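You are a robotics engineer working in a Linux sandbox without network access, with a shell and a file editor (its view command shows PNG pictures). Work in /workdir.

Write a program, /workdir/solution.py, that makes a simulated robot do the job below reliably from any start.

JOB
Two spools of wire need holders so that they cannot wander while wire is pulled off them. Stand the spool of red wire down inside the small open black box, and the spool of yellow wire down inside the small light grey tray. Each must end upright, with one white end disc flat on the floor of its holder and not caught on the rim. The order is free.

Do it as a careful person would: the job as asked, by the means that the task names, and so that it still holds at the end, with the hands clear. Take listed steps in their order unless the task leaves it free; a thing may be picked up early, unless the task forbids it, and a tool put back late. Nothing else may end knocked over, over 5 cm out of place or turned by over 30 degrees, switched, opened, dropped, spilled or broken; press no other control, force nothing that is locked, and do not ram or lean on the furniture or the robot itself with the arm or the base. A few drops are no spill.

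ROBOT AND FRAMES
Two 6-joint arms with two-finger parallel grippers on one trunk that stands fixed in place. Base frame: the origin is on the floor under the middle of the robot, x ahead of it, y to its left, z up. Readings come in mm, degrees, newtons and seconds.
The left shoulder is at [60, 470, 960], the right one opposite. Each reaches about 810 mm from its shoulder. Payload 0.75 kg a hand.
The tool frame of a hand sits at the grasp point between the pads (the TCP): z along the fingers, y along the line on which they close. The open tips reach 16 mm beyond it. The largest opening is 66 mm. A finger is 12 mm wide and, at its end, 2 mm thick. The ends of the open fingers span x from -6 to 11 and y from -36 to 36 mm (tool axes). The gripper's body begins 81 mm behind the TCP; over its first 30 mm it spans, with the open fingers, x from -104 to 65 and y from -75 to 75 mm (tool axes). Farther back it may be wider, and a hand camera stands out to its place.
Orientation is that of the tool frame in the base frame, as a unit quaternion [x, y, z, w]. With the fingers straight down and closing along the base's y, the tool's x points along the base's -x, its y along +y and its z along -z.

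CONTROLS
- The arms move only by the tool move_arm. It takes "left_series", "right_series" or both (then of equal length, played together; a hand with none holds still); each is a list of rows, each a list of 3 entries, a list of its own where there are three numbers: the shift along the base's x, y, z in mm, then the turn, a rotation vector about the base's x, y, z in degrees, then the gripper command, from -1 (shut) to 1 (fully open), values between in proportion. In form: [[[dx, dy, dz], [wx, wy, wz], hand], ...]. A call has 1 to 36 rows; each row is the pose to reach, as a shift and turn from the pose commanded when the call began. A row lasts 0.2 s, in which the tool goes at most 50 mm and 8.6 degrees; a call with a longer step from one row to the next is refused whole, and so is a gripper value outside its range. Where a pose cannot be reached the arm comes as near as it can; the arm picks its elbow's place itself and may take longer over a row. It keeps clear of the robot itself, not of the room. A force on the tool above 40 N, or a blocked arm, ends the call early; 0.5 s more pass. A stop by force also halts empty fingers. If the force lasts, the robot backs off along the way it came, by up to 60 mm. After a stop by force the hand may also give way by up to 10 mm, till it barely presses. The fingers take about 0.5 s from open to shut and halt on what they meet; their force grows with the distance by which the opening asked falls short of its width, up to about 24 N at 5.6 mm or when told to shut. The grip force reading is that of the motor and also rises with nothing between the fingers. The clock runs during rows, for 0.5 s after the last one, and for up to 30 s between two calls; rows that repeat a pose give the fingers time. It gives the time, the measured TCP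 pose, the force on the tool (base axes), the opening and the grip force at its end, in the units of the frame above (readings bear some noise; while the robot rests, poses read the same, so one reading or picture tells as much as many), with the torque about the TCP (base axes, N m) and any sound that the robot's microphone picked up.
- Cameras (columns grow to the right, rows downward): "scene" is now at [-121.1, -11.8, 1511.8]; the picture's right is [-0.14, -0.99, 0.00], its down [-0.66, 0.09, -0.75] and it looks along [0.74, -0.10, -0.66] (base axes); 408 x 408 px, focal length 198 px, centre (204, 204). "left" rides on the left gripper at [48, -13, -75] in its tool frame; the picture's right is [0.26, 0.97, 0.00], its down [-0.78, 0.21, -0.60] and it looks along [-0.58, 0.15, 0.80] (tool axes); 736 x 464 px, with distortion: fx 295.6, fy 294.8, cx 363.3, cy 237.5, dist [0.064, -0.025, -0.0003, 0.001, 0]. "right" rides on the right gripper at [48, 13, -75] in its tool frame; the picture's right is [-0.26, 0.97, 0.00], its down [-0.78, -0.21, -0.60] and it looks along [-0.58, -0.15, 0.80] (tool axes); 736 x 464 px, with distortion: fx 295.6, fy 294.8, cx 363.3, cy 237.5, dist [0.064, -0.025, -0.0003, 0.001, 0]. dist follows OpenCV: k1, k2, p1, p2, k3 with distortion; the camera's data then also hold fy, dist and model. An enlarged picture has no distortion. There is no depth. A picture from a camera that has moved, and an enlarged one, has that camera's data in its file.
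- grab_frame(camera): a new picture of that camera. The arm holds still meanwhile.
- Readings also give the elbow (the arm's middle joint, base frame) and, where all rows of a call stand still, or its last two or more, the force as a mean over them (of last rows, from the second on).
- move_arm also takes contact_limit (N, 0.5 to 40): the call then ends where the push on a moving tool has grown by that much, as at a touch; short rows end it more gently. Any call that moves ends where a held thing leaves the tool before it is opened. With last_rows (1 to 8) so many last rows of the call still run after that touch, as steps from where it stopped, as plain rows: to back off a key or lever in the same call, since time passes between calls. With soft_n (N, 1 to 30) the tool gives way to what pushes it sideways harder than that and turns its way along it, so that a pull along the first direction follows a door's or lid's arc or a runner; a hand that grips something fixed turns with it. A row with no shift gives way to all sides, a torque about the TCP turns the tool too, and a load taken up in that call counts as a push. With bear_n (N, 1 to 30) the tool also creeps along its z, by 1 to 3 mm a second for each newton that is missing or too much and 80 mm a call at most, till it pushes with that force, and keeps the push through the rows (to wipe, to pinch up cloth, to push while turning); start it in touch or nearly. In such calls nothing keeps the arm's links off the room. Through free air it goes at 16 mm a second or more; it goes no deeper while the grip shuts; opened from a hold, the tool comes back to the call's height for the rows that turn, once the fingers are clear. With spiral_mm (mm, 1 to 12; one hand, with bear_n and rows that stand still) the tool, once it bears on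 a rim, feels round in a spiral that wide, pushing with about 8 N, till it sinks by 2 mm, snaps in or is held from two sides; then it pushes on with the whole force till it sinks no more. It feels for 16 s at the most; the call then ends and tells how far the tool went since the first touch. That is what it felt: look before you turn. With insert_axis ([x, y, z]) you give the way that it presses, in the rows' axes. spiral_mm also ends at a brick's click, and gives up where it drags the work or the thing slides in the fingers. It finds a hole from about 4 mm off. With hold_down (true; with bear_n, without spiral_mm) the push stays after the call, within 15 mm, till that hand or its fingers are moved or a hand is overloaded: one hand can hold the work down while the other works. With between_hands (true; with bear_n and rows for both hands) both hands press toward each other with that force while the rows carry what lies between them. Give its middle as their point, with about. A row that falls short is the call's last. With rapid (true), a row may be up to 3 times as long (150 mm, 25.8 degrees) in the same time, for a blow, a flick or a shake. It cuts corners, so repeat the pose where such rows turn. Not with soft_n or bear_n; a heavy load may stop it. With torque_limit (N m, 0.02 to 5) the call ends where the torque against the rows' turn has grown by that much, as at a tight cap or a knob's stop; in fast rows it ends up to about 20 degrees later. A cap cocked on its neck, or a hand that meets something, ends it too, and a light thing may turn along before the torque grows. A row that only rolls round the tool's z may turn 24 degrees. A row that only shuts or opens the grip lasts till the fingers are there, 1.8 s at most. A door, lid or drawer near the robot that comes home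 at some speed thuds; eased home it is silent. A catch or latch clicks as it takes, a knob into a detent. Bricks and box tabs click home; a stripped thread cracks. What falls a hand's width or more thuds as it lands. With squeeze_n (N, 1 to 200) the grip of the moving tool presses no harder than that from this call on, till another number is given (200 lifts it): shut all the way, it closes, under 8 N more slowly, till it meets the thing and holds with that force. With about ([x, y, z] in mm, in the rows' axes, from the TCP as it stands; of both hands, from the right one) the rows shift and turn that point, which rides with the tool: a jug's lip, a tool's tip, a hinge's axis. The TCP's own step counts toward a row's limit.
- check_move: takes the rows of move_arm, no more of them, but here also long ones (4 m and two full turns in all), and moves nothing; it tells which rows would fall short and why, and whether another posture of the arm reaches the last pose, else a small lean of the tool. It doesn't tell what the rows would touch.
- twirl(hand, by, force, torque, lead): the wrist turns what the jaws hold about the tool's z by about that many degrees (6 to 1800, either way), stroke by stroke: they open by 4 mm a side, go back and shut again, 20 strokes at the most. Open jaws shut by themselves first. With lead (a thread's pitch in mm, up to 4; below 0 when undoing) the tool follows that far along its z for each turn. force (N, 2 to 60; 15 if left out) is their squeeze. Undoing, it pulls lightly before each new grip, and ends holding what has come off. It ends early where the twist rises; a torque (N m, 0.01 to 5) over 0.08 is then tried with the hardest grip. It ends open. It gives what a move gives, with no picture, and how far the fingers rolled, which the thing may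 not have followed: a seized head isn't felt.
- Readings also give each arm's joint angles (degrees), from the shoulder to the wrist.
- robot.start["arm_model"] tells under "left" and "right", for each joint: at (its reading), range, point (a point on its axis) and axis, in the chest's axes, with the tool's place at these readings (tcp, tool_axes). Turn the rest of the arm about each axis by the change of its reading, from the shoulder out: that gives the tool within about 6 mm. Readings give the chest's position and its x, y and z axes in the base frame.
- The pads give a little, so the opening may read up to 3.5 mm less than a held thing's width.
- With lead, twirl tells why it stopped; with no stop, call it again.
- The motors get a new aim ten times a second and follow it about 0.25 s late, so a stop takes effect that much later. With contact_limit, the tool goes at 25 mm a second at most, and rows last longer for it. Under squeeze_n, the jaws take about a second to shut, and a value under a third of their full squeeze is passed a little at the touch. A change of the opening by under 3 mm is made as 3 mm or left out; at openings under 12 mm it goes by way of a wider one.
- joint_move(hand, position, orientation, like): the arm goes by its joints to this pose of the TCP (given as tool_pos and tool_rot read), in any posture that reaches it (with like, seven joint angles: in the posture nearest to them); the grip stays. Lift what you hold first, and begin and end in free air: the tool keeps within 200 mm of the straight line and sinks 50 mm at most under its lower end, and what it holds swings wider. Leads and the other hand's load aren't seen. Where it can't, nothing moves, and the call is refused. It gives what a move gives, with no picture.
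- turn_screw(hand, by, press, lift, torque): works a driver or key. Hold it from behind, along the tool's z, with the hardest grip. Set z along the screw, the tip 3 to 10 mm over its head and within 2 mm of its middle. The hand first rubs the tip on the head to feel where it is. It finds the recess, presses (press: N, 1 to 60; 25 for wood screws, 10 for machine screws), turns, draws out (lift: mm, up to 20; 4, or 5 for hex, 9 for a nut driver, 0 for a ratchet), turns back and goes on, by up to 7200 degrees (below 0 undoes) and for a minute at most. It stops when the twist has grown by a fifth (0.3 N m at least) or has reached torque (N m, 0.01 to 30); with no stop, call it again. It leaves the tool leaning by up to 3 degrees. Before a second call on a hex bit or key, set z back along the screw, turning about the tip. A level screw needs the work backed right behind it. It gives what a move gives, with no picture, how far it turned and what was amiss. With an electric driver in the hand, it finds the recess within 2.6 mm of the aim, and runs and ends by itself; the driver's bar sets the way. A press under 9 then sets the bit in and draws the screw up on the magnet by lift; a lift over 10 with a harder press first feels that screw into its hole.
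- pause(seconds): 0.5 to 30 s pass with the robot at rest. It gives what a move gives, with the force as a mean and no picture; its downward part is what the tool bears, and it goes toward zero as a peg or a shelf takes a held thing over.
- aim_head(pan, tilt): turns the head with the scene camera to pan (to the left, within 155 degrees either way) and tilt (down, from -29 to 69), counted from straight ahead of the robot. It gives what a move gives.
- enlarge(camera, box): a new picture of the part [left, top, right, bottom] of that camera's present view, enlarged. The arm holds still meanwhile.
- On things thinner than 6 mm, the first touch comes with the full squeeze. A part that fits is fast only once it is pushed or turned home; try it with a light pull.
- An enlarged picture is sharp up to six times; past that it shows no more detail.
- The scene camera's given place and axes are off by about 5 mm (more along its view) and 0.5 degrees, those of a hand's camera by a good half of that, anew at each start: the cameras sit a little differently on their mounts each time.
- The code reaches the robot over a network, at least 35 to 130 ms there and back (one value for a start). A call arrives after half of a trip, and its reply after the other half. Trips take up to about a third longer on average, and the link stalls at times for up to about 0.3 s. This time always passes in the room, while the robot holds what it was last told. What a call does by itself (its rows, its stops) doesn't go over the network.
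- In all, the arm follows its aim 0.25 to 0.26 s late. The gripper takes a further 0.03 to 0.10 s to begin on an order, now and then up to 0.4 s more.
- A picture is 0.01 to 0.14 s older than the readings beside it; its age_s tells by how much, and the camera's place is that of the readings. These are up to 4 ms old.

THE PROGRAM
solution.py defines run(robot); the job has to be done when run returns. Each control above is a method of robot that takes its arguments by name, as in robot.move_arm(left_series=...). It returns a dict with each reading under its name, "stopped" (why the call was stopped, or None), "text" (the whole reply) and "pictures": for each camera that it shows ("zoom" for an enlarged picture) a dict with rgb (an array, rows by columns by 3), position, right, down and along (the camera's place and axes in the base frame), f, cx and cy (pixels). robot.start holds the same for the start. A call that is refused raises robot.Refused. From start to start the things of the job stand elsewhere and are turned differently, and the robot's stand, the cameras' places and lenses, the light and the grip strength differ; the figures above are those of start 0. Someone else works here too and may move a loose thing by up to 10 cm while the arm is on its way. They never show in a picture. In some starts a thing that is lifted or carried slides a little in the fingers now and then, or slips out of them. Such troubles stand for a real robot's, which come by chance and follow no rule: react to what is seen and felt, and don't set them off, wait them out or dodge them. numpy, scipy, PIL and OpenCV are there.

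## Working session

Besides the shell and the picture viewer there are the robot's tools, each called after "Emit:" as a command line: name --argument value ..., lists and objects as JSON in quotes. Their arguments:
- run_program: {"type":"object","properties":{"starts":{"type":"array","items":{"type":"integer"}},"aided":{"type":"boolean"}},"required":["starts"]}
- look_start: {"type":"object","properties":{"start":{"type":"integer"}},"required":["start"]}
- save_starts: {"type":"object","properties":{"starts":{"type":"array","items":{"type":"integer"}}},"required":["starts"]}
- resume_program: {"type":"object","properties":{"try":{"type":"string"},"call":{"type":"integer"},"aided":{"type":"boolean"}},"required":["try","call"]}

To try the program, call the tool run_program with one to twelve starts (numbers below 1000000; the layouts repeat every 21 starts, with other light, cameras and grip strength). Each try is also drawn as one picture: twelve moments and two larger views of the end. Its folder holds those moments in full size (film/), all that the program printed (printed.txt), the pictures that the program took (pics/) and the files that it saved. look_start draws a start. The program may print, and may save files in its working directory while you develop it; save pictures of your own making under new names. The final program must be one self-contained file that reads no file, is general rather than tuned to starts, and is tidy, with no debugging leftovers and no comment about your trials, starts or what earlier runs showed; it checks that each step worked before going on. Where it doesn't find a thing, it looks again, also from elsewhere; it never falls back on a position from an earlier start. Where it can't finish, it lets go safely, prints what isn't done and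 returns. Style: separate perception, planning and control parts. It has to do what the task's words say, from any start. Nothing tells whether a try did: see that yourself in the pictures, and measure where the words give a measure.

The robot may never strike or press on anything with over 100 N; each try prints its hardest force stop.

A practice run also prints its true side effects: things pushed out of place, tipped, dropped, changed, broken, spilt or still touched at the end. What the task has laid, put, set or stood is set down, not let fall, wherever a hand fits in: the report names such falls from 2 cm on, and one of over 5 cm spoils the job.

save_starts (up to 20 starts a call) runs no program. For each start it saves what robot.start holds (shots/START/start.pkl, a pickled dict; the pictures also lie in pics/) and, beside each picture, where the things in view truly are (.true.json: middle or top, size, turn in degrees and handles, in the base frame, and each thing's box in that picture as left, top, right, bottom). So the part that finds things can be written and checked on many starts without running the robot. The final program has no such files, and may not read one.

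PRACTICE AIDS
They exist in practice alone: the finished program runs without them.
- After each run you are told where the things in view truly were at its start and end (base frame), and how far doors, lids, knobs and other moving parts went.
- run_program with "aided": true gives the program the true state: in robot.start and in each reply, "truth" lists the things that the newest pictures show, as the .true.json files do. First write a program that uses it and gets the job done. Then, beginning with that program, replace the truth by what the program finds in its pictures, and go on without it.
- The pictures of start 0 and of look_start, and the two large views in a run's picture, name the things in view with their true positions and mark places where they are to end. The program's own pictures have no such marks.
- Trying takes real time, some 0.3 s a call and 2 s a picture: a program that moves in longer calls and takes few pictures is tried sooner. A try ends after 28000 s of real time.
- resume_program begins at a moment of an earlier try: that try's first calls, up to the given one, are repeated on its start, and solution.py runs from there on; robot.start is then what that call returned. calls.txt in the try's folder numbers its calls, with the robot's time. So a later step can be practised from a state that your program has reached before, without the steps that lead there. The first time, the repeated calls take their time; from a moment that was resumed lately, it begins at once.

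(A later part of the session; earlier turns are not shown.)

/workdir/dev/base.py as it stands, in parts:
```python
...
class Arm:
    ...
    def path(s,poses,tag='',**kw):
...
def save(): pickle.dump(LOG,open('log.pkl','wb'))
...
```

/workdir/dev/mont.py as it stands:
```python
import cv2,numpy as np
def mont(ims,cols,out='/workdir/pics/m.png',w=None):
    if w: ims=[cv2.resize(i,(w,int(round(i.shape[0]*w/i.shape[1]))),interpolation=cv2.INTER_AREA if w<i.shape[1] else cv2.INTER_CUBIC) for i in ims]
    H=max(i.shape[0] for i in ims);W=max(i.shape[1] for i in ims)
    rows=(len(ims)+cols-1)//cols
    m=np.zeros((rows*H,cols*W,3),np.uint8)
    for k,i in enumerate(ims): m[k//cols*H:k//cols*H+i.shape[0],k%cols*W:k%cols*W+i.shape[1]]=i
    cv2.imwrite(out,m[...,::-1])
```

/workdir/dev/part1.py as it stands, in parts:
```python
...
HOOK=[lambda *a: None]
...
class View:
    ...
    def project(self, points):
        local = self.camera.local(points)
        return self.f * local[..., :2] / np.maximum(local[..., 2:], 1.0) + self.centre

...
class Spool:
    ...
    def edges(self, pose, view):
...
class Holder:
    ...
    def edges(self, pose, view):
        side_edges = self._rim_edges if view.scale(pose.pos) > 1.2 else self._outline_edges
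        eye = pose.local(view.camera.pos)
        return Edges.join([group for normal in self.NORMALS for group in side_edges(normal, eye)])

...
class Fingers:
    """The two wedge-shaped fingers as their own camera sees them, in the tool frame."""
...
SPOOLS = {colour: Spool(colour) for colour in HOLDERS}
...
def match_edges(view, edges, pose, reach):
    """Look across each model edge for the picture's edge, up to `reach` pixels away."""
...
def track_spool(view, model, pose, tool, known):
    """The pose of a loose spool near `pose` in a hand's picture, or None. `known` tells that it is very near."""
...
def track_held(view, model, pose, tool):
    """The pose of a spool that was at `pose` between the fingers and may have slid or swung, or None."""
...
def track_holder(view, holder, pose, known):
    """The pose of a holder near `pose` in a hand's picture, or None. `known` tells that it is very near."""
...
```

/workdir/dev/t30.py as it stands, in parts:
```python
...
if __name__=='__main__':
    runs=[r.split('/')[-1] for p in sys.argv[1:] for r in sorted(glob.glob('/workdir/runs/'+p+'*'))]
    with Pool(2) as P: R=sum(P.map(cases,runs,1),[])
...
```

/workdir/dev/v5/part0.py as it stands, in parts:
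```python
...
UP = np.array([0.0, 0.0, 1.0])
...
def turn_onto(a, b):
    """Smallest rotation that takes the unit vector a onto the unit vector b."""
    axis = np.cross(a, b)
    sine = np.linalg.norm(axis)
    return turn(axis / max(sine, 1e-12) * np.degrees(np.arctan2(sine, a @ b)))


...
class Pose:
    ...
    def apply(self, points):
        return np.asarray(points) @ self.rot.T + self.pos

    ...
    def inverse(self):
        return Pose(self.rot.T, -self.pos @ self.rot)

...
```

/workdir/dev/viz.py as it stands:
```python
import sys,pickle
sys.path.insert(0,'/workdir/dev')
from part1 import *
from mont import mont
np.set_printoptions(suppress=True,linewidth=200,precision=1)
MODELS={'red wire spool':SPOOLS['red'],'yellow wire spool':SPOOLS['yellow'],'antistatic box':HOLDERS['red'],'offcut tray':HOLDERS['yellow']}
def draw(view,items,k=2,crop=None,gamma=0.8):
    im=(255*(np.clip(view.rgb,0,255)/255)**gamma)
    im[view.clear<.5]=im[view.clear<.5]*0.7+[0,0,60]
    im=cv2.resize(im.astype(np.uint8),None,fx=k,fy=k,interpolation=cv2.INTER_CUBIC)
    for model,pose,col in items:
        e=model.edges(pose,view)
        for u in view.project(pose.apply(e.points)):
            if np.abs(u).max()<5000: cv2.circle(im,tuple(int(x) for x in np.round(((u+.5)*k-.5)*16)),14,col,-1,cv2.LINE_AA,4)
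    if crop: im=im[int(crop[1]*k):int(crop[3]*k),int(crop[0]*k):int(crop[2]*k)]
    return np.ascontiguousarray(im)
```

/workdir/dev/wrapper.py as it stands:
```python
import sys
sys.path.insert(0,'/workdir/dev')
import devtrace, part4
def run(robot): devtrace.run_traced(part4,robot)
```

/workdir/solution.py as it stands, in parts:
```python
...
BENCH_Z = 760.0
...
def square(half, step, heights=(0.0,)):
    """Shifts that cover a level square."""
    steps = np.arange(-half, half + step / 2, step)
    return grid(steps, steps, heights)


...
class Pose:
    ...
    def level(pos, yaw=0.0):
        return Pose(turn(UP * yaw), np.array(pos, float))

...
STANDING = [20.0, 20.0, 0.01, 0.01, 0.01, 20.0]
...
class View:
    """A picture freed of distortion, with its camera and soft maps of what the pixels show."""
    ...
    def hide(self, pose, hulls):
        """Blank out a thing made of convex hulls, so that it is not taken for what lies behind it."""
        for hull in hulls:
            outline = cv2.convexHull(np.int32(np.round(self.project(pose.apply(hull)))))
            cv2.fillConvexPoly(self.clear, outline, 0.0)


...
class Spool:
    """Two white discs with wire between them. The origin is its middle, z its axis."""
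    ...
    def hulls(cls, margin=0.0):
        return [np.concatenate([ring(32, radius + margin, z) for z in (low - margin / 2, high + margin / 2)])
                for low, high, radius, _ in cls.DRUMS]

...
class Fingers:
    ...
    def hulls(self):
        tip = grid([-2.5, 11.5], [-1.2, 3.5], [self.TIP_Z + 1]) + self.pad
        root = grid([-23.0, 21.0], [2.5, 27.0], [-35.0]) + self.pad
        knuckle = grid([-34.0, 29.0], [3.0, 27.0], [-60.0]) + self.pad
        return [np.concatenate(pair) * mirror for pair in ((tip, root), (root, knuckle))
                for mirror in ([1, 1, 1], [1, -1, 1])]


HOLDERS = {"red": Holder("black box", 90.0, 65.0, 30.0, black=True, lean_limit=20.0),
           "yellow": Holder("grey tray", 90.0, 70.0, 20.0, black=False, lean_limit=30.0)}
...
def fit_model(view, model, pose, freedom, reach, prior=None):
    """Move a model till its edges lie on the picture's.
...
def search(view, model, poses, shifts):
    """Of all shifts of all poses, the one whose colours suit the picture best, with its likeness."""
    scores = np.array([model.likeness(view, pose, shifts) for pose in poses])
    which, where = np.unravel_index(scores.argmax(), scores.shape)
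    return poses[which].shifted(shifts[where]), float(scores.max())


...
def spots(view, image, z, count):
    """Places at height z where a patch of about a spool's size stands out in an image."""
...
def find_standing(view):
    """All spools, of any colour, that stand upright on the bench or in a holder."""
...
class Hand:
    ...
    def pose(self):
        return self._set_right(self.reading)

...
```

```bash
cd /workdir; cat > /tmp/x227b.py <<'E'
import sys, json, glob, numpy as np
sys.path.insert(0,'/workdir')
from PIL import Image
import solution as S
from solution import *
def load(f):
    d=json.load(open(f[:-4]+'.json')); d['rgb']=np.array(Image.open(f).convert('RGB')); return d
def cands(view,holder,spools):
    seeds = spots(view, view.dark if holder.black else view.pale, BENCH_Z + holder.height / 2, 12)
    out=[]
    for x, y, _ in seeds + [spool.pos for spool in spools]:
        poses = [Pose.level([x, y, BENCH_Z + holder.height], yaw) for yaw in range(0, 180, 12)]
        fit = fit_model(view, holder, search(view, holder, poses, square(40, 4))[0], STANDING, 5)
        likeness = holder.likeness(view, fit.pose, np.zeros((1, 3)))[0]
        out.append((round(fit.merit_per_point*likeness**2,3),round(likeness,2),round(fit.support,2),fit.count,fit.pose.pos.round(),round(fit.pose.yaw)))
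    return sorted(out,key=lambda t:-t[0])[:3]
for n in ('006','043','075','077','084'):
    f=f'runs/027_start227/pics/{n}_zoom.png'
    v=S.View(load(f))
    st=find_standing(v)
    for p in st: v.hide(p,Spool.hulls(1.5))
    print(n,[p.pos.round() for p in st]); 
    for c in cands(v,HOLDERS['yellow'],st): print('   ',c)
v=S.View(load('runs/027_start227/pics/077_zoom.png'))
im=np.hstack([v.rgb, np.repeat(v.pale[...,None],3,2)*255, np.repeat(v.warm[...,None],3,2)*255])
Image.fromarray(np.uint8(im.clip(0,255))).save('/tmp/x227.png')
E
python3 /tmp/x227b.py
```

```text
006 [array([625.,  14., 779.]), array([325., -88., 779.]), array([250.,  22., 779.])]
    (np.float64(0.354), np.float32(0.65), np.float64(1.0), 136, array([ 434., -223.,  780.]), 13)
    (np.float64(0.354), np.float32(0.65), np.float64(1.0), 136, array([ 434., -223.,  780.]), 13)
    (np.float64(0.354), np.float32(0.65), np.float64(1.0), 136, array([ 434., -223.,  780.]), 13)
043 [array([625.,  14., 779.]), array([497.,  82., 779.]), array([325., -88., 779.])]
    (np.float64(0.359), np.float32(0.65), np.float64(1.0), 136, array([ 434., -223.,  780.]), 12)
    (np.float64(0.359), np.float32(0.65), np.float64(1.0), 136, array([ 434., -223.,  780.]), 12)
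    (np.float64(0.359), np.float32(0.65), np.float64(1.0), 136, array([ 434., -223.,  780.]), 12)
075 [array([625.,  14., 779.]), array([497.,  82., 779.]), array([ 435., -222.,  779.])]
    (np.float64(0.033), np.float32(0.68), np.float64(0.5), 68, array([514., 291., 780.]), 92)
    (np.float64(0.033), np.float32(0.68), np.float64(0.5), 68, array([514., 291., 780.]), 92)
    (np.float64(0.024), np.float32(0.32), np.float64(0.5), 51, array([ 421., -216.,  780.]), 103)
077 [array([ 435., -222.,  779.])]
    (np.float64(0.078), np.float32(0.52), np.float64(0.61), 56, array([ 431., -215.,  780.]), 12)
    (np.float64(0.078), np.float32(0.52), np.float64(0.61), 56, array([ 431., -215.,  780.]), 12)
    (np.float64(0.015), np.float32(0.5), np.float64(0.55), 60, array([ 548., -355.,  780.]), 91)
084 [array([ 435., -222.,  779.])]
    (np.float64(0.114), np.float32(0.41), np.float64(0.98), 107, array([ 434., -223.,  780.]), 13)
    (np.float64(0.114), np.float32(0.41), np.float64(0.97), 106, array([ 434., -223.,  780.]), 13)
    (np.float64(0.114), np.float32(0.41), np.float64(0.98), 107, array([ 434., -223.,  780.]), 13)
```

View /tmp/x227.png

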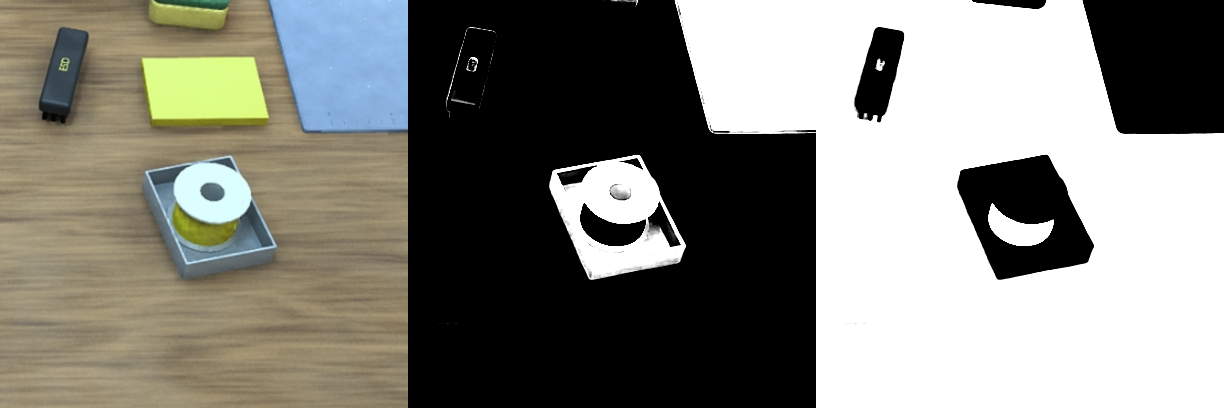

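```bash
cd /workdir; cat dev/replay.py; cat dev/build.py; cat dev/devtrace.py; ls shots | wc -l; ls shots | head -100 | tr '\n' ' '; nproc; for f in dev/t2[5-9].py dev/t30.py; do echo "== $f"; head -40 $f; done
```

```text
import pickle,glob,json,cv2,numpy as np,re,os
def load(run):
    d=f'/workdir/runs/{run}';recs=pickle.load(open(d+'/recs.pkl','rb'))
    fs=[f for f in sorted(glob.glob(d+'/pics/*.png')) if not os.path.basename(f).startswith('000')]
    def pic(f):
        p=json.load(open(f[:-4]+'.json'));p['rgb']=cv2.imread(f)[...,::-1].copy();return p
    k=0
    for n,kw,o in recs:
        o['pictures']={}
        if n in('grab_frame','enlarge'):
            cam='zoom' if n=='enlarge' else kw['camera'];assert fs[k].endswith(cam+'.png'),(fs[k],cam)
            o['pictures'][cam]=pic(fs[k]);k+=1
    if os.path.exists(d+'/start.pkl'): start=pickle.load(open(d+'/start.pkl','rb'))
    else: start=pickle.load(open(f"/workdir/shots/{run.split('start')[1]}/start.pkl",'rb'))
    return start,recs
class Fake:
    class Refused(Exception): pass
    def __init__(s,run): s.start,s.recs=load(run);s.n=0
    def __getattr__(s,name):
        def call(**kw):
            n,_,o=s.recs[s.n];assert n==name,(s.n,n,name);s.n+=1;return o
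        return call
"""concatenate the parts into one self-contained solution"""
import sys
out=open('/workdir/dev/part0.py').read().rstrip('\n')+'\n'
for i in range(1,5):
    s=open(f'/workdir/dev/part{i}.py').read().split('#---\n',1)[1]
    s='\n'.join(l for l in s.split('\n') if not l.strip().startswith('note('))
    out+='\n\n'+s.strip('\n')+'\n'
dst=sys.argv[1] if len(sys.argv)>1 else '/workdir/solution.py'
open(dst,'w').write(out)
compile(out,dst,'exec')
print(dst,len(out.split('\n')),'lines; longest',max(map(len,out.split('\n'))))
"""dev wrapper: logs calls, fits and overlays"""
import sys,pickle,os,time,traceback
sys.path.insert(0,'/workdir/dev')
import numpy as np,cv2
np.set_printoptions(suppress=True,linewidth=250,precision=1)
def attach(M,robot):
    from viz import draw
    os.makedirs('ov',exist_ok=True)
    f=open('log.txt','w');st={'n':0,'t':0,'views':{}};recs=[]
    pickle.dump(robot.start,open('start.pkl','wb'))
    def say(*a): print(f"[{st['n']} {st['t']}]",*a,file=f,flush=True)
    class R:
        Refused=robot.Refused;start=robot.start
        def __getattr__(s,name):
            def call(**kw):
                o=getattr(robot,name)(**kw);st['n']+=1;st['t']=o.get('t',st['t'])
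                extra=[l for l in o['text'].split('\n') if not l.startswith(('left_','right_','chest','head','t:','left joints','right joints','taken')) and 'times; it has' not in l]
                if o.get('stopped') or extra: say('!!',name,extra)
                if name=='enlarge' and 'truth' in o and kw['box'][2]-kw['box'][0]>150:
                    say('TRUTH',[(t['name'][:3]+t['name'][-3:],t['centre'],t.get('tilt'),t['yaw']) for t in o['truth'] if 'centre' in t and t['name'] in('red wire spool','yellow wire spool','antistatic box','offcut tray')])
                recs.append((name,kw,{k:v for k,v in o.items() if k!='pictures'}))
                return o
            return call
    def note(*a):
        if len(a)==5 and isinstance(a[1],M.View):
            tag,view,model,fit,prior=a
            if fit is None: say(tag,'NONE');items=[(model,prior,(255,0,0))]
            else:
                say(tag,type(model).__name__,'sup %.2f n %d'%(fit.support,fit.count),'d',prior.step_to(fit.pose),'merit %.0f'%fit.merit);items=[(model,fit.pose,(0,255,0) if fit.good() else (255,0,0))]
            if st['views'].get('v') is not view: st['views']={'v':view,'items':[]}
            st['views']['items']+=items
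            hand=view.rgb.shape[1]>500
            cv2.imwrite(f"ov/{st['n']:03d}.jpg",draw(view,st['views']['items'],k=1.5 if hand else 3,crop=(130,0,600,330) if hand else (86,122,322,286))[...,::-1])
        else: say(*[round(float(x),2) if isinstance(x,float) else x for x in a])
    M.HOOK[0]=note
    H=M.Hand;fo=H._follow
    def follow(self,path,free,*a,**k):
        j0=self.joints;r='STOP'
        try: fo(self,path,free,*a,**k);r=''
        finally:
            e=self.arm.forward(path[-1])[0].step_to(self.reading)
            say('  move',self.side,len(path),'to',self.reading.pos,'err',e,'dq',np.array2string(path[-1]-j0,precision=2),'qerr',np.array2string(self.joints-path[-1],precision=2),'band',np.array2string(self.friction.state[:,1],precision=2),'gap',self.gap,r)
    H._follow=follow
    return R(),say,recs
def run_traced(M,robot):
    r,say,recs=attach(M,robot)
    try: M.run(r)
    except Exception:
        say(traceback.format_exc());raise
    finally: pickle.dump(recs,open('recs.pkl','wb'))
11
0 1 10 2 3 4 5 6 7 8 9 2
== dev/t25.py
from viz import *
import replay
ims=[]
for run,i in (('014_start50',5),('014_start50',100),('014_start47',47)):
    start,recs=replay.load(run);o=recs[i-1][2];v=View(o['pictures']['zoom']);st=find_standing(v)
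    for p in st: v.hide(p,Spool.hulls(1.5))
    holder=HOLDERS['red'];t=[t for t in o['truth'] if t['name']=='antistatic box' and 'centre' in t][0]
    seeds = spots(v, v.dark, BENCH_Z + holder.height / 2, 12);c=[]
    for x, y, _ in seeds + [s.pos for s in st]:
        poses = [Pose.level([x, y, BENCH_Z + holder.height], yaw) for yaw in range(0, 180, 12)]
        c.append(search(v, holder, poses, square(20, 4)))
    print(run,i,t['centre'],t['yaw']);items=[]
    for pose,l in sorted(c,key=lambda c:-c[1])[:4]:
        f=fit_model(v,holder,pose,STANDING,5);print('  ',pose.pos,round(pose.yaw),'%.2f'%l,'->',f.pose.pos,round(f.pose.yaw),'sup %.2f'%f.support,f.count,'like %.2f'%holder.likeness(v,f.pose,np.zeros((1,3)))[0]);items.append((holder,f.pose,(0,255,0)))
    u=v.project(np.array(t['centre'])).astype(int)
    ims.append(draw(v,items,k=4,crop=(u[0]-45,u[1]-45,u[0]+45,u[1]+45)));ims.append(draw(v,[],k=4,crop=(u[0]-45,u[1]-45,u[0]+45,u[1]+45)))
mont(ims[::2]+ims[1::2],3)
== dev/t26.py
from viz import *
import replay
ims=[]
for run,i in (('010_start28',42),('010_start28',59),('010_start28',86)):
    start,recs=replay.load(run);o=recs[i-1][2];v=View(o['pictures']['zoom']);st=find_standing(v)
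    for p in st: v.hide(p,Spool.hulls(1.5))
    holder=HOLDERS['yellow'];t=[t for t in o['truth'] if t['name']=='offcut tray' and 'centre' in t][0]
    seeds = spots(v, v.pale, BENCH_Z + holder.height / 2, 12);c=[]
    for x, y, _ in seeds + [s.pos for s in st]:
        poses = [Pose.level([x, y, BENCH_Z + holder.height], yaw) for yaw in range(0, 180, 12)]
        c.append(search(v, holder, poses, square(40, 4)))
    print(run,i,t['centre'],t['yaw']);items=[]
    for pose,l in sorted(c,key=lambda c:-c[1])[:6]:
        f=fit_model(v,holder,pose,STANDING,5);print('  ',pose.pos,round(pose.yaw),'%.2f'%l,'->',f.pose.pos,round(f.pose.yaw),'sup %.2f'%f.support,f.count,'like %.2f'%holder.likeness(v,f.pose,np.zeros((1,3)))[0]);items.append((holder,f.pose,(0,255,0)))
    u=v.project(np.array(t['centre'])).astype(int)
    ims.append(draw(v,items,k=4,crop=(u[0]-45,u[1]-45,u[0]+45,u[1]+45)));ims.append(draw(v,[],k=4,crop=(u[0]-45,u[1]-45,u[0]+45,u[1]+45)))
mont(ims[::2]+ims[1::2],3)
== dev/t27.py
from viz import *
import glob,pickle
D=sum((pickle.load(open(f,'rb')) for f in sorted(glob.glob('/tmp/hd/*.pkl'))),[])
rows={'red':[],'yellow':[]}
for run,i,c,t,pic,st,cand in D:
    v=View(pic)
    for p in st: v.hide(p,Spool.hulls(1.5))
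    h=HOLDERS[c];T=[];W=[];seen=[]
    for f,l in cand:
        if any(np.linalg.norm(f.pose.pos-q)<1 for q in seen): continue
        seen.append(f.pose.pos)
        e=h.edges(f.pose,v);_,_,strength,vis=match_edges(v,e,f.pose,2.0)
        tot=(e.weight*vis).sum()
        # worst side
        found,normals,strength,vis=match_edges(v,e,f.pose,2.0);miss=np.abs(((v.project(f.pose.apply(e.points))-found)*normals).sum(1))
        hit=(strength>0.3)&(miss<1.2);sides=[]
        for n in h.NORMALS:
            k=vis&(e.weight==1)&(np.abs(e.across-n).sum(1)<1e-6);sides.append((hit[k].sum()+2)/(k.sum()+2))
        inner=v.mean(v.blue,f.pose.apply(grid(np.arange(-36,37,6.),np.arange(-24,25,6.),[-h.height/2]))[None])[0]
        feat=(f.support,l,f.support*l,f.merit/tot,f.merit/tot*l,min(sides),min(sides)*l,inner)
        d=np.linalg.norm((f.pose.pos-t['centre'])[:2])
        if d<22 and abs(wrap(f.pose.yaw-t['yaw'],180))<5: T.append(feat)
        elif d>45: W.append(feat)
    rows[c].append((run,i,max(T,key=lambda f:f[2]),np.array(W) if W else np.zeros((1,8))))
names='support likeness sup*like merit/n merit/n*like worstside worst*like inner'.split()
for c,R in rows.items():
    print(c)
    for k,n in enumerate(names):
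        t=np.array([r[2][k] for r in R]);w=np.array([r[3][:,k].max() for r in R])
        print('  %-13s true min %.2f p5 %.2f med %.2f | rival max %.2f p95 %.2f | margin min %.2f p5 %.2f'%(n,t.min(),np.percentile(t,5),np.median(t),w.max(),np.percentile(w,95),(t-w).min(),np.percentile(t-w,5)))
R=sorted(rows['red'],key=lambda r:r[2][4])[:12];ims=[]
for r in R:
    print(r[0],r[1],np.array2string(np.array(r[2]),precision=2),'rival %.2f'%r[3][:,4].max())
    run,i,c,t,pic,st,cand=[d for d in D if d[:3]==(r[0],r[1],'red')][0]
    v=View(pic)
    f=max((x for x in cand if np.linalg.norm((x[0].pose.pos-t['centre'])[:2])<22),key=lambda x:x[0].support*x[1])[0]
    u=v.project(np.array(t['centre'])).astype(int)
    ims.append(draw(v,[(HOLDERS['red'],f.pose,(0,255,0))],k=3,crop=(u[0]-40,u[1]-40,u[0]+40,u[1]+40)))
mont(ims,4)
== dev/t28.py
from viz import *
import glob,pickle
D=sum((pickle.load(open(f,'rb')) for f in sorted(glob.glob('/tmp/hd/*.pkl'))),[])
for name,fn in (('merit*like',lambda f,l:f.merit*l),('merit/main*like',lambda f,l:f.merit*f.support/f.count*l),('merit/main*like^2',lambda f,l:f.merit*f.support/f.count*l*l),('merit/main*like^3',lambda f,l:f.merit*f.support/f.count*l**3)):
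  for col in HOLDERS:
    T=[];W=[]
    for run,i,c,t,pic,st,cand in D:
        if c!=col: continue
        a=[(fn(f,l),np.linalg.norm((f.pose.pos-t['centre'])[:2]),abs(wrap(f.pose.yaw-t['yaw'],180))) for f,l in cand if f.good(0.55) and l>0.45]
        T.append(max(s for s,d,y in a if d<22 and y<5));W.append(max([s for s,d,y in a if d>=22 or y>=5],default=1e-3))
    T,W=np.array(T),np.array(W);print('%-18s %-7s true min %.2f rival max %.2f p90 %.2f worst ratio %.2f'%(name,col,T.min(),W.max(),np.percentile(W,90),(T/W).min()))
== dev/t29.py
"""offline: holders in every head zoom of middle size and in hand views of a survey; wrong finds when the holder is out of view"""
import sys,glob,time,os,pickle
from viz import *
import replay
from multiprocessing import Pool
def cases(run):
    try: start,recs=replay.load(run)
    except Exception as e: return []
    out=[];known={}
    for i,(n,kw,o) in enumerate(recs):
        for t in o.get('truth',[]):
            if 'centre' in t: known[t['name']]=t
        if n=='enlarge' and 85<kw['box'][2]-kw['box'][0]<=150 and 'truth' in o:
            v=View(o['pictures']['zoom']);st=find_standing(v)
            for p in st: v.hide(p,Spool.hulls(1.5))
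            for c,name in(('red','antistatic box'),('yellow','offcut tray')):
                t=known[name];inview=np.abs(v.project(np.array(t['centre']))-204).max()<170
                p=find_holder(v,HOLDERS[c],st)
                e=None if p is None else round(np.linalg.norm((p.pos-t['centre'])[:2]))
                out.append((run,i+1,c,bool(inview),e,round(v.scale(np.array(t['centre'])),2)))
    return out
if __name__=='__main__':
    runs=[r.split('/')[-1] for r in sorted(glob.glob('/workdir/runs/*'))];runs=[r for r in runs if 9<=int(r[:3])]
    with Pool(2) as P: R=sum(P.map(cases,runs,1),[])
    print(len(R))
    for r in R:
        if (r[3] and r[4] is None) or (r[4] or 0)>22: print(r)
== dev/t30.py
"""offline: holder candidates in the hand views of surveys"""
from viz import *
import replay,glob,sys
from multiprocessing import Pool
def cases(run):
    start,recs=replay.load(run);known={};out=[]
    for i,(n,kw,o) in enumerate(recs):
        for t in o.get('truth',[]):
            if 'centre' in t: known[t['name']]=t
        if 'left_tool_pos' in o: rd=o
        elif n=='grab_frame' and i>3: o={**rd,**o}
        if i>3 and n=='grab_frame' and kw['camera']!='scene' and 925<o[kw['camera']+'_tool_pos'][2]<955 and o[kw['camera']+'_finger_gap']>60 and 'offcut tray' in known and 'antistatic box' in known:
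            s=kw['camera'];v=View(o['pictures'][s]);v.hide(Pose(Rotation.from_quat(o[s+'_tool_rot']).as_matrix(),np.array(o[s+'_tool_pos'])),Fingers(66).hulls())
            st=find_standing(v)
            for p in st: v.hide(p,Spool.hulls(1.5))
            for c,name in(('red','antistatic box'),('yellow','offcut tray')):
                cand=[];HOOK[0]=lambda *a: cand.append(a);find_holder(v,HOLDERS[c],st);t=known[name]
                cs=[(f.merit_per_point*l*l,f.support,f.count,float(l),f.merit_per_point,np.linalg.norm((f.pose.pos-t['centre'])[:2]),v.scale(f.pose.pos)) for _,f,l in cand if f.good(0.5)]
                for true in (1,0):
                    k=[x for x in cs if (x[5]<45)==true and x[0]>0.08]
                    if k: out.append((c,'true' if true else 'WRONG',run,i+1,max(k)))
    return out
if __name__=='__main__':
    runs=[r.split('/')[-1] for p in sys.argv[1:] for r in sorted(glob.glob('/workdir/runs/'+p+'*'))]
    with Pool(2) as P: R=sum(P.map(cases,runs,1),[])
    for r in sorted(R,key=lambda r:(r[0],r[1],r[4][0])): print(*r[:4],'score %.2f sup %.2f n %d like %.2f mpp %.2f d %.0f scale %.2f'%r[4])
```

```bash
cd /workdir; cp solution.py dev/v5/solution_final.py; cp dev/wrapper.py solution.py; cat dev/lg.sh; cat dev/viz.py | head -40
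```

```text
#!/bin/bash
# usage: lg.sh run from to
awk -v a=${2:-0} -v b=${3:-9999} '{n=substr($1,2)+0; if(n>=a && n<=b) print}' /workdir/runs/$1/log.txt | sed -e 's/ dq \[.*\] gap/ gap/' -e 's/ sd \[.*//' -e 's/  */ /g' | cut -c1-${4:-200}
import sys,pickle
sys.path.insert(0,'/workdir/dev')
from part1 import *
from mont import mont
np.set_printoptions(suppress=True,linewidth=200,precision=1)
MODELS={'red wire spool':SPOOLS['red'],'yellow wire spool':SPOOLS['yellow'],'antistatic box':HOLDERS['red'],'offcut tray':HOLDERS['yellow']}
def draw(view,items,k=2,crop=None,gamma=0.8):
    im=(255*(np.clip(view.rgb,0,255)/255)**gamma)
    im[view.clear<.5]=im[view.clear<.5]*0.7+[0,0,60]
    im=cv2.resize(im.astype(np.uint8),None,fx=k,fy=k,interpolation=cv2.INTER_CUBIC)
    for model,pose,col in items:
        e=model.edges(pose,view)
        for u in view.project(pose.apply(e.points)):
            if np.abs(u).max()<5000: cv2.circle(im,tuple(int(x) for x in np.round(((u+.5)*k-.5)*16)),14,col,-1,cv2.LINE_AA,4)
    if crop: im=im[int(crop[1]*k):int(crop[3]*k),int(crop[0]*k):int(crop[2]*k)]
    return np.ascontiguousarray(im)
```

Emit:
run_program --starts '[230]'

```text
start 230: the program ran to its end; ended at 169 s after 98 calls; force stops 0; side effects: none; picture: runs/028_start230/film.png
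truly, at the start (base frame, mm): red wire spool middle [448.0, -38.0, 779.0], turned 87.0 degrees; antistatic box top [517.0, 119.0, 762.0], turned 171.0 degrees; yellow wire spool middle [369.0, -64.0, 779.0], turned -156.0 degrees; offcut tray top [514.0, -173.0, 762.0], turned -77.0 degrees; offcut tray middle [514.0, -173.0, 770.0], turned -77.0 degrees; antistatic box lid middle [610.0, -280.0, 764.0], turned -90.0 degrees; antistatic box middle [517.0, 119.0, 775.0], turned 171.0 degrees; antistatic brush middle [620.0, -165.0, 773.0], turned -15.0 degrees; flux remover spray trigger middle [744.0, -146.0, 940.0], turned to -0.0 degrees (shut 0.0, open 20.0); index card middle [575.0, 235.0, 760.0], turned -90.0 degrees; cable offcut middle [443.0, 380.0, 762.0], turned -90.0 degrees; flux remover spray middle [755.0, -175.0, 872.0], turned -70.0 degrees; sponge middle [735.0, -285.0, 776.0]; green wire spool middle [665.0, -30.0, 779.0], turned -90.0 degrees; ink pad middle [690.0, 135.0, 768.0], turned -90.0 degrees
truly, at the end (base frame, mm): red wire spool middle [517.0, 119.0, 781.0], turned 90.0 degrees; antistatic box top [517.0, 119.0, 762.0], turned 171.0 degrees; yellow wire spool middle [512.0, -174.0, 781.0], turned -174.0 degrees; offcut tray top [514.0, -173.0, 762.0], turned -77.0 degrees; offcut tray middle [514.0, -173.0, 770.0], turned -77.0 degrees; index card middle [575.0, 235.0, 760.0], turned -90.0 degrees; antistatic box middle [517.0, 119.0, 775.0], turned 171.0 degrees; antistatic box lid middle [610.0, -280.0, 764.0], turned -90.0 degrees
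truly, parts that move: flux remover spray trigger turns from 0 (shut) to 20 (open) degrees: -0 at the start, -0 to -0 on the way, -0 at the end
red spool: the spool is not to be seen where it was
red spool in the black box: done
yellow spool in the grey tray: done
```

```bash
cd /workdir; python3 dev/build.py; cmp solution.py dev/v5/solution_final.py; bash dev/lg.sh 028_start230 0 75 170 | grep -v '^\[[0-9]* [0-9.]*\] cand' | head -150
```

```text
/workdir/solution.py 1468 lines; longest 117
[3 5.1] move left 15 to [ 247.1 382. 1005.8] err [-2.9 2. -4.2 0.1 0.5 -0.1] gap 65.9 
[4 8.5] move right 13 to [ 247.8 -379.9 1006.7] err [-2.2 0.1 -3.3 -0.1 0.2 0.2] gap 65.9 
[6 8.5] spool Spool sup 1.00 n 158 d [-0.3 -0.4 0. 0.2 -0.2 -0. ] merit 109
[6 8.5] likeness 0.98 wire 0.98 tilt 0.32 around 0.02
[7 8.5] spool Spool sup 1.00 n 153 d [ 0.1 -0. 0. 0.2 -0.1 -0. ] merit 103
[7 8.5] likeness 0.98 wire 0.98 tilt 0.18 around 0.02
[7 8.5] scene {'red': (array([441.7, -36.3, 779. ]), 0, 0), 'yellow': (array([362. , -62.3, 779. ]), 0, 0)} {'red': (array([511.6, 122.7, 790. ]), 171), 'yellow': (array(
[7 8.5] plan red left True [511.6 122.7 790. ] lean 20 gc 0.0 cost 16.28
[8 19.1] move left 21 to [425.6 -19.6 877.1] err [-1.3 -3.7 1. -0.3 0.2 -0.1] gap 65.9 
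[9 19.1] search [(np.float64(0.98), 90), (np.float64(0.98), 90)]
[9 19.1] fit Spool sup 0.98 n 146 d [ 6.6 -2.2 -1.3 -0.1 0.2 0. ] merit 90
[9 19.1] pick miss 80.0 [2.4 7.8 3.3] turn [0.2 0. 0.1]
[10 22.0] move left 7 to [445.8 -30.8 828.1] err [ 1.4 1.4 2.1 -0.4 -0.2 -0.1] gap 65.9 
[11 22.0] search [(np.float64(0.24), -18), (np.float64(0.16), -35)]
[11 22.0] fit Spool sup 0.24 n 25 d [-19.2 -30.9 39.7 6.6 9. -0.2] merit -18
[13 26.1] move left 7 to [435.3 -13.4 874.8] err [ 0.4 2. -5. 0.4 0.2 0. ] gap 65.9 
[14 30.6] move left 19 to [ 249.8 380.6 1009.8] err [-0.2 0.6 1.1 0.4 -0.1 0.2] gap 65.9 
[16 30.6] spool Spool sup 1.00 n 160 d [ 0.3 0.2 0. 0.5 -0.3 -0. ] merit 111
[16 30.6] likeness 0.98 wire 0.98 tilt 0.55 around 0.02
[17 30.6] spool Spool sup 1.00 n 153 d [ 0.1 -0. 0. 0.1 -0. -0. ] merit 104
[17 30.6] likeness 0.98 wire 0.98 tilt 0.14 around 0.02
[17 30.6] scene {'red': (array([534.1, -19.4, 779. ]), 0, 0), 'yellow': (array([362. , -62.3, 779. ]), 0, 0)} {'red': (array([511.6, 122.8, 790. ]), 171), 'yellow': (arra
[17 30.6] plan yellow right True [ 506.9 -172.1 780. ] lean 0 gc 0.0 cost 0.17
[18 40.8] move right 17 to [364.2 -61.5 881.3] err [ 0.5 -1.7 1.3 0. 0.4 0. ] gap 65.9 
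[19 40.8] search [(np.float64(1.0), 87), (np.float64(1.0), 87)]
[19 40.8] fit Spool sup 1.00 n 126 d [ 5.4 -6.3 -1.1 0.2 1.3 0. ] merit 87
[19 40.8] pick miss 80.0 [0.1 8.8 2.2] turn [ 0.2 0.8 -0. ]
[20 43.6] move right 7 to [374.9 -65.7 826.7] err [ 3.5 0.8 -0.3 0. -0.2 0.1] gap 65.9 
[21 43.6] fit Spool sup 1.00 n 126 d [ 0.7 0. 0.1 -0.1 -0.1 -0. ] merit 87
[21 43.6] pick miss 28.0 [2.3 1.9 0.4] turn [-0.1 0.1 -0.1]
[22 45.8] move right 6 to [370.9 -65.9 807.6] err [-1. 0.8 -0.6 0.1 0.1 -0.3] gap 65.9 
[23 45.8] fit Spool sup 1.00 n 125 d [ 0.3 -0.3 -0.2 -0.1 0. 0. ] merit 83
[23 45.8] pick miss 9.0 [0.3 1.6 0.3] turn [ 0.1 -0.4 0.3]
[24 47.8] move right 5 to [372.3 -67. 797.6] err [-0. -0.3 -1.3 -0.2 0.4 -0.2] gap 65.9 
[25 47.8] fit Spool sup 0.98 n 120 d [ 0.1 -0.1 0.2 -0. 0. -0. ] merit 77
[25 47.8] pick miss 0.0 [0.4 0. 1.5] turn [ 0.3 -0.5 0.3]
[26 49.3] gap 54.2
[27 51.3] move right 6 to [373.9 -68.1 840.1] err [ 1. -1.3 -1.6 -0.2 -0.1 -0.2] gap 54.2 
[28 51.3] held Spool sup 1.00 n 108 d [ 0.1 -0.2 0.2 -0.1 0.1 -0. ] merit 69
[29 54.9] move right 13 to [ 510.2 -168.5 843.6] err [ 1.2 1.8 2.2 -0.1 -0.2 0.3] gap 54.2 
[30 54.9] held Spool sup 0.93 n 100 d [ 0. 0. -0.1 0.1 -0.1 0. ] merit 59
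[30 54.9] fit Holder sup 1.00 n 69 d [ 7.7 -3.6 -0. 0.2 -0.1 -1.7] merit 61
[30 54.9] place [ 6.7 5.1 26.2] 0.25 -0.02 [ 2.5 -0.2 19.3] 54.2
[31 58.2] move right 7 to [ 519.8 -174. 828.2] err [ 3.4 0.2 4.8 0.7 -1. -0.1] gap 54.2 
[32 58.2] held Spool sup 0.94 n 101 d [-0. -0. 0. -0.2 -0.1 -0. ] merit 60
[32 58.2] fit Holder sup 1.00 n 69 d [-0.2 0.2 0.3 0.3 -0.1 -0.1] merit 58
[32 58.2] place [-0.6 -3.9 10.5] 1.19 1.19 [ 2.6 -0.2 19.3] 54.2
[33 60.5] move right 5 to [ 514.1 -174. 820.1] err [-2.4 -0.1 -1.6 -0.2 0.5 0.4] gap 54.2 
[34 60.5] held Spool sup 1.00 n 108 d [0. 0. 0. 0.1 0. 0. ] merit 69
[34 60.5] fit Holder sup 0.98 n 62 d [ 0.1 -0.2 0.1 0.2 0.2 0.1] merit 48
[34 60.5] place [0.5 2.8 2.6] 0.41 2.26 [ 2.6 -0.2 19.3] 54.2
[35 62.8] move right 5 to [ 517.1 -173.1 809.6] err [ 0.4 1. 0.1 0.1 -0. -0.4] gap 54.2 
[36 62.8] held Spool sup 1.00 n 108 d [ 0.1 0. -0. 0. -0.1 0. ] merit 66
[36 62.8] fit Holder sup 1.00 n 65 d [-0.1 -0.2 0.3 0.3 -0.1 -0.1] merit 47
[36 62.8] place [ 1. -0.7 -8.1] 0.04 4.41 [ 2.5 -0.3 19.3] 54.2
[37 64.9] move right 4 to [ 515.3 -175.7 803.4] err [-1.3 -1.5 -1.3 -0.2 0.3 0.3] gap 54.2 
[38 66.7] move right 5 to [ 515. -175.8 800.6] err [-1.6 -1.5 3.9 -0.3 0.3 -0.1] gap 54.2 
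[38 66.7] touch 3.0 0.89
[40 70.3] move right 7 to [ 515.6 -175.7 849.8] err [ 0. -0.4 -0.8 0.1 0.1 -0.2] gap 65.9 
[41 70.3] fit Spool sup 0.95 n 120 d [-0.2 1.1 0.2 1.1 -0.8 -0. ] merit 77
[41 70.3] fit Holder sup 0.99 n 104 d [ 0. 0.7 0.5 0.8 -0.1 0.3] merit 100
[41 70.3] seated [ -0.9 2.1 -17.1] 0.37
[41 70.3] parted [ 512.8 -177.7 782.2] [0. 0. 1.]
[42 75.7] move right 20 to [ 247.2 -382.2 1006.7] err [-2.8 -2.2 -2.5 -0.4 0.3 -0.2] gap 65.9 
[44 75.7] spool Spool sup 1.00 n 158 d [ 0.4 0.2 0. 0.4 -0.5 -0. ] merit 110
[44 75.7] likeness 0.98 wire 0.98 tilt 0.62 around 0.02
[45 75.7] spool Spool sup 0.85 n 137 d [-0.2 -0.3 0. 0.3 -0.6 0. ] merit 76
[45 75.7] likeness 0.97 wire 0.97 tilt 0.66 around 0.02
[45 75.7] scene {'red': (array([534.1, -19.5, 779. ]), 0, 0), 'yellow': (array([ 507.7, -174.2, 779. ]), 0, 0)} {'red': (array([511.6, 122.7, 790. ]), 171), 'yellow': (ar
[45 75.7] plan red right False [362. 0. 760.] lean 25 gc 0.0 cost 17.5
[46 88.2] move right 21 to [512.6 -39.4 872.5] err [-0.1 3.7 -0.3 0.3 0.1 0.6] gap 65.9 
[47 88.2] search [(np.float64(1.0), 95), (np.float64(1.0), 95)]
[47 88.2] fit Spool sup 1.00 n 152 d [ 7. -6.1 -1.3 1.1 0. -0. ] merit 95
[47 88.2] pick miss 80.0 [ 4. 13.1 0.5] turn [ 0.7 -0.1 -0.6]
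[48 91.0] move right 7 to [535.1 -34.2 825.3] err [ 0.6 0.5 1.2 0.1 -0.5 -0.2] gap 65.9 
[49 91.0] fit Spool sup 0.90 n 137 d [ 0.4 0.4 0.4 -0.1 0.2 -0. ] merit 84
[49 91.0] pick miss 28.0 [0.4 0. 0.6] turn [-0.2 0.7 0.2]
[50 93.2] move right 6 to [540.3 -28.7 806.6] err [ 0.3 -0. -0.6 0.1 0.1 0. ] gap 65.9 
[51 93.2] fit Spool sup 0.93 n 143 d [ 0.1 0. 0.2 -0.1 0.2 -0. ] merit 91
[51 93.2] pick miss 9.0 [0.9 0.1 0.7] turn [-0.7 0.7 0.1]
[52 95.2] move right 5 to [542.4 -25.9 800.9] err [-0.6 -0.3 1.5 -0.2 -0.1 -0.1] gap 65.9 
[53 95.2] fit Spool sup 0.95 n 137 d [-0.2 -0.1 -0. 0.1 0. -0. ] merit 87
[53 95.2] pick miss 0.0 [0.1 0.2 1.6] turn [-0.5 0.9 0.1]
[54 96.7] gap 55.0
[55 98.7] move right 6 to [542. -27.4 837.8] err [-0.5 -2. -7.2 -0.2 0.7 0.1] gap 55.0 
[56 100.5] move right 5 to [542. -27.6 844.3] err [ 0.1 -0.1 -1. -0.2 0.1 -0.1] gap 55.0 
[57 100.5] held Spool sup 0.92 n 119 d [-0.1 -0.1 0.1 -0.1 -0. 0. ] merit 76
[58 104.3] move right 14 to [362.3 1.5 845.9] err [-0.5 -0.1 0.7 0.1 -0.1 0. ] gap 55.0 
[59 104.3] held Spool sup 0.96 n 124 d [ 0. 0. -0. 0. -0. -0.] merit 81
[60 106.2] move right 5 to [364. 1.2 805. ] err [ 1.2 -0.4 -1.2 -0.3 0.1 0.2] gap 55.0 
[61 107.8] move right 4 to [361.8 1.7 800.3] err [-1. 0.1 2.1 0.2 -0.1 0. ] gap 55.0 
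[61 107.8] touch 3.0 -0.92
[62 109.4] move right 4 to [362.6 2.7 800.2] err [-0.1 1.2 6. 0.4 -0.1 -0.1] gap 55.0 
[62 109.4] touch 7.0 -1.03
[64 113.1] move right 7 to [349.3 -17.8 845.9] err [-1.1 0.2 0.7 -0. 0.3 -0.1] gap 65.9 
[64 113.1] parted [361.9 1.3 778.5] [0. 0. 1.]
[65 114.5] move right 3 to [349.6 -17. 878.8] err [ 0.3 0.8 0.5 0.3 -0.1 0.1] gap 65.9 
[66 118.5] move right 16 to [ 249.4 -383.6 1007.3] err [-0.6 -3.6 -1. -0.5 -0.5 -0.3] gap 65.9 
[68 118.5] spool Spool sup 0.99 n 154 d [-0.1 -0.2 0. 0.3 -0.3 -0. ] merit 102
[68 118.5] likeness 0.98 wire 0.98 tilt 0.43 around 0.02
[69 118.5] spool Spool sup 0.84 n 136 d [-0.2 -0.3 0. 0.3 -0.6 0. ] merit 77
[69 118.5] likeness 0.97 wire 0.97 tilt 0.66 around 0.02
[69 118.5] scene {'red': (array([351.6, 11. , 779. ]), 0, 0), 'yellow': (array([ 507.6, -174.1, 779. ]), 0, 0)} {'red': (array([511.6, 122.8, 790. ]), 171), 'yellow': (ar
[69 118.5] plan red left True [511.6 122.8 790. ] lean 0 gc 0.0 cost 2.21
[70 129.4] move left 19 to [353.9 5.9 881.9] err [ 0.8 -2.5 3.2 -0.3 0.1 -0. ] gap 65.9 
[71 129.4] search [(np.float64(1.0), 87), (np.float64(1.0), 87)]
[71 129.4] fit Spool sup 1.00 n 125 d [ 7.7 -1.6 0.9 0.4 -1.1 0. ] merit 87
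[71 129.4] pick miss 80.0 [2.4 4.5 2.4] turn [ 0.7 -1.2 -0. ]
[72 132.1] move left 7 to [358.7 6.1 826.6] err [-0.2 0.1 -0.9 -0.3 0.2 -0.1] gap 65.9 
[73 132.1] fit Spool sup 1.00 n 127 d [ 0.5 -0.3 -0.1 -0.1 0. 0. ] merit 87
[73 132.1] pick miss 28.0 [0.6 0.5 0.8] turn [ 0.2 -0.1 0.1]
[74 134.3] move left 6 to [360.5 5.4 808.6] err [ 1.2 -0.6 0.2 -0.2 -0.6 -0.1] gap 65.9 
[75 134.3] fit Spool sup 1.00 n 131 d [ 0.1 -0.1 -0.2 0.1 -0. -0. ] merit 88
[75 134.3] pick miss 9.0 [0.7 0.7 0.4] turn [0.1 0.4 0.1]
```

```bash
cd /workdir/dev; cat > t31.py <<'E'
"""offline: the lost box of 027_start230"""
from viz import *
import json,cv2
start=pickle.load(open('/workdir/runs/028_start230/start.pkl','rb'))
def pic(f):
    p=json.load(open(f+'.json'));p['rgb']=cv2.imread(f+'.png')[...,::-1].copy();return p
s='left'
tool0=Pose(Rotation.from_quat(start[s+'_tool_rot']).as_matrix(),np.array(start[s+'_tool_pos'],float))
mount0=tool0.inverse()@View(start['pictures'][s]).camera
d='/workdir/runs/027_start230/pics/'
v=View(pic(d+'011_left'));tool=v.camera@mount0.inverse()
fit=fit_model(v,Fingers(66),tool,[3,3,3,.1,.1,.1],5);mount=fit.pose.inverse()@v.camera;print(fit.support)
def look(n,gap):
    v=View(pic(d+n));tool=v.camera@mount0.inverse();v.camera=tool@mount;v.hide(tool,Fingers(gap).hulls());return v,tool
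v,tool=look('020_left',66)
sp=track_spool(v,SPOOLS['red'],Pose.level([448,-38,779]),tool,False);print(sp.pos,sp.tilt)
skew=turn_onto(sp.axis,UP);off=(779-(tool.pos+skew@(sp.pos-tool.pos))[2])*UP
held=tool.inverse()@sp
pose=Pose.level([511.6,122.7,790],171);H=HOLDERS['red'];ims=[]
for k,n in enumerate(('028_left','030_left','033_left','037_left')):
    v=View(pic(d+n));t=v.camera@mount0.inverse();t=Pose(skew@t.rot,t.pos+off);v.camera=t@mount;v.hide(t,Fingers(55).hulls())
    sp=track_held(v,SPOOLS['red'],t@held,t);v.hide(sp,Spool.hulls(1.5))
    log=[];HOOK[0]=lambda *a:log.append(a)
    p=track_holder(v,H,pose,k>0)
    for a in log:
        if len(a)==5: print(n,a[0],'sup %.2f n %d merit %.0f'%(a[3].support,a[3].count,a[3].merit),a[3].pose.pos,round(a[3].pose.yaw,1),round(a[3].pose.tilt,1),'spool',sp.pos)
    f=[a for a in log if len(a)==5][-1][3]
    e=H.edges(f.pose,v);found,normals,strength,vis=match_edges(v,e,f.pose,2.0);miss=np.abs(((v.project(f.pose.apply(e.points))-found)*normals).sum(1))
    im=draw(v,[],k=2.4,gamma=0.5)
    for u,w,st,vi,m in zip(v.project(f.pose.apply(e.points)),e.weight,strength,vis,miss):
        if vi: cv2.circle(im,tuple(int(x) for x in (u+.5)*2.4),2 if w==1 else 1,(0,255,0) if st>.3 and m<1.2 else (255,0,0),-1)
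    ims.append(im[:520,450:1350]);pose=p or pose
cv2.imwrite('/tmp/x230.png',np.vstack([np.hstack(ims[:2]),np.hstack(ims[2:])])[...,::-1])
E
python3 t31.py
```

```text
1.0
[446.7 -38.6 778.1] 0.2073878367828254
028_left fit sup 0.84 n 52 merit 34 [515.3 117.4 788.8] 173.1 2.9 spool [511.4 125.  824.9]
030_left fit sup 0.86 n 51 merit 22 [515.3 118.1 788.9] 173.2 0.8 spool [515.3 117.8 809.2]
033_left fit sup 0.56 n 32 merit 22 [515.2 118.6 789.2] 173.3 0.5 spool [514.7 117.7 799.6]
037_left fit sup 0.61 n 34 merit 23 [515.2 119.1 789.2] 172.9 0.6 spool [513.9 118.3 825.6]
```

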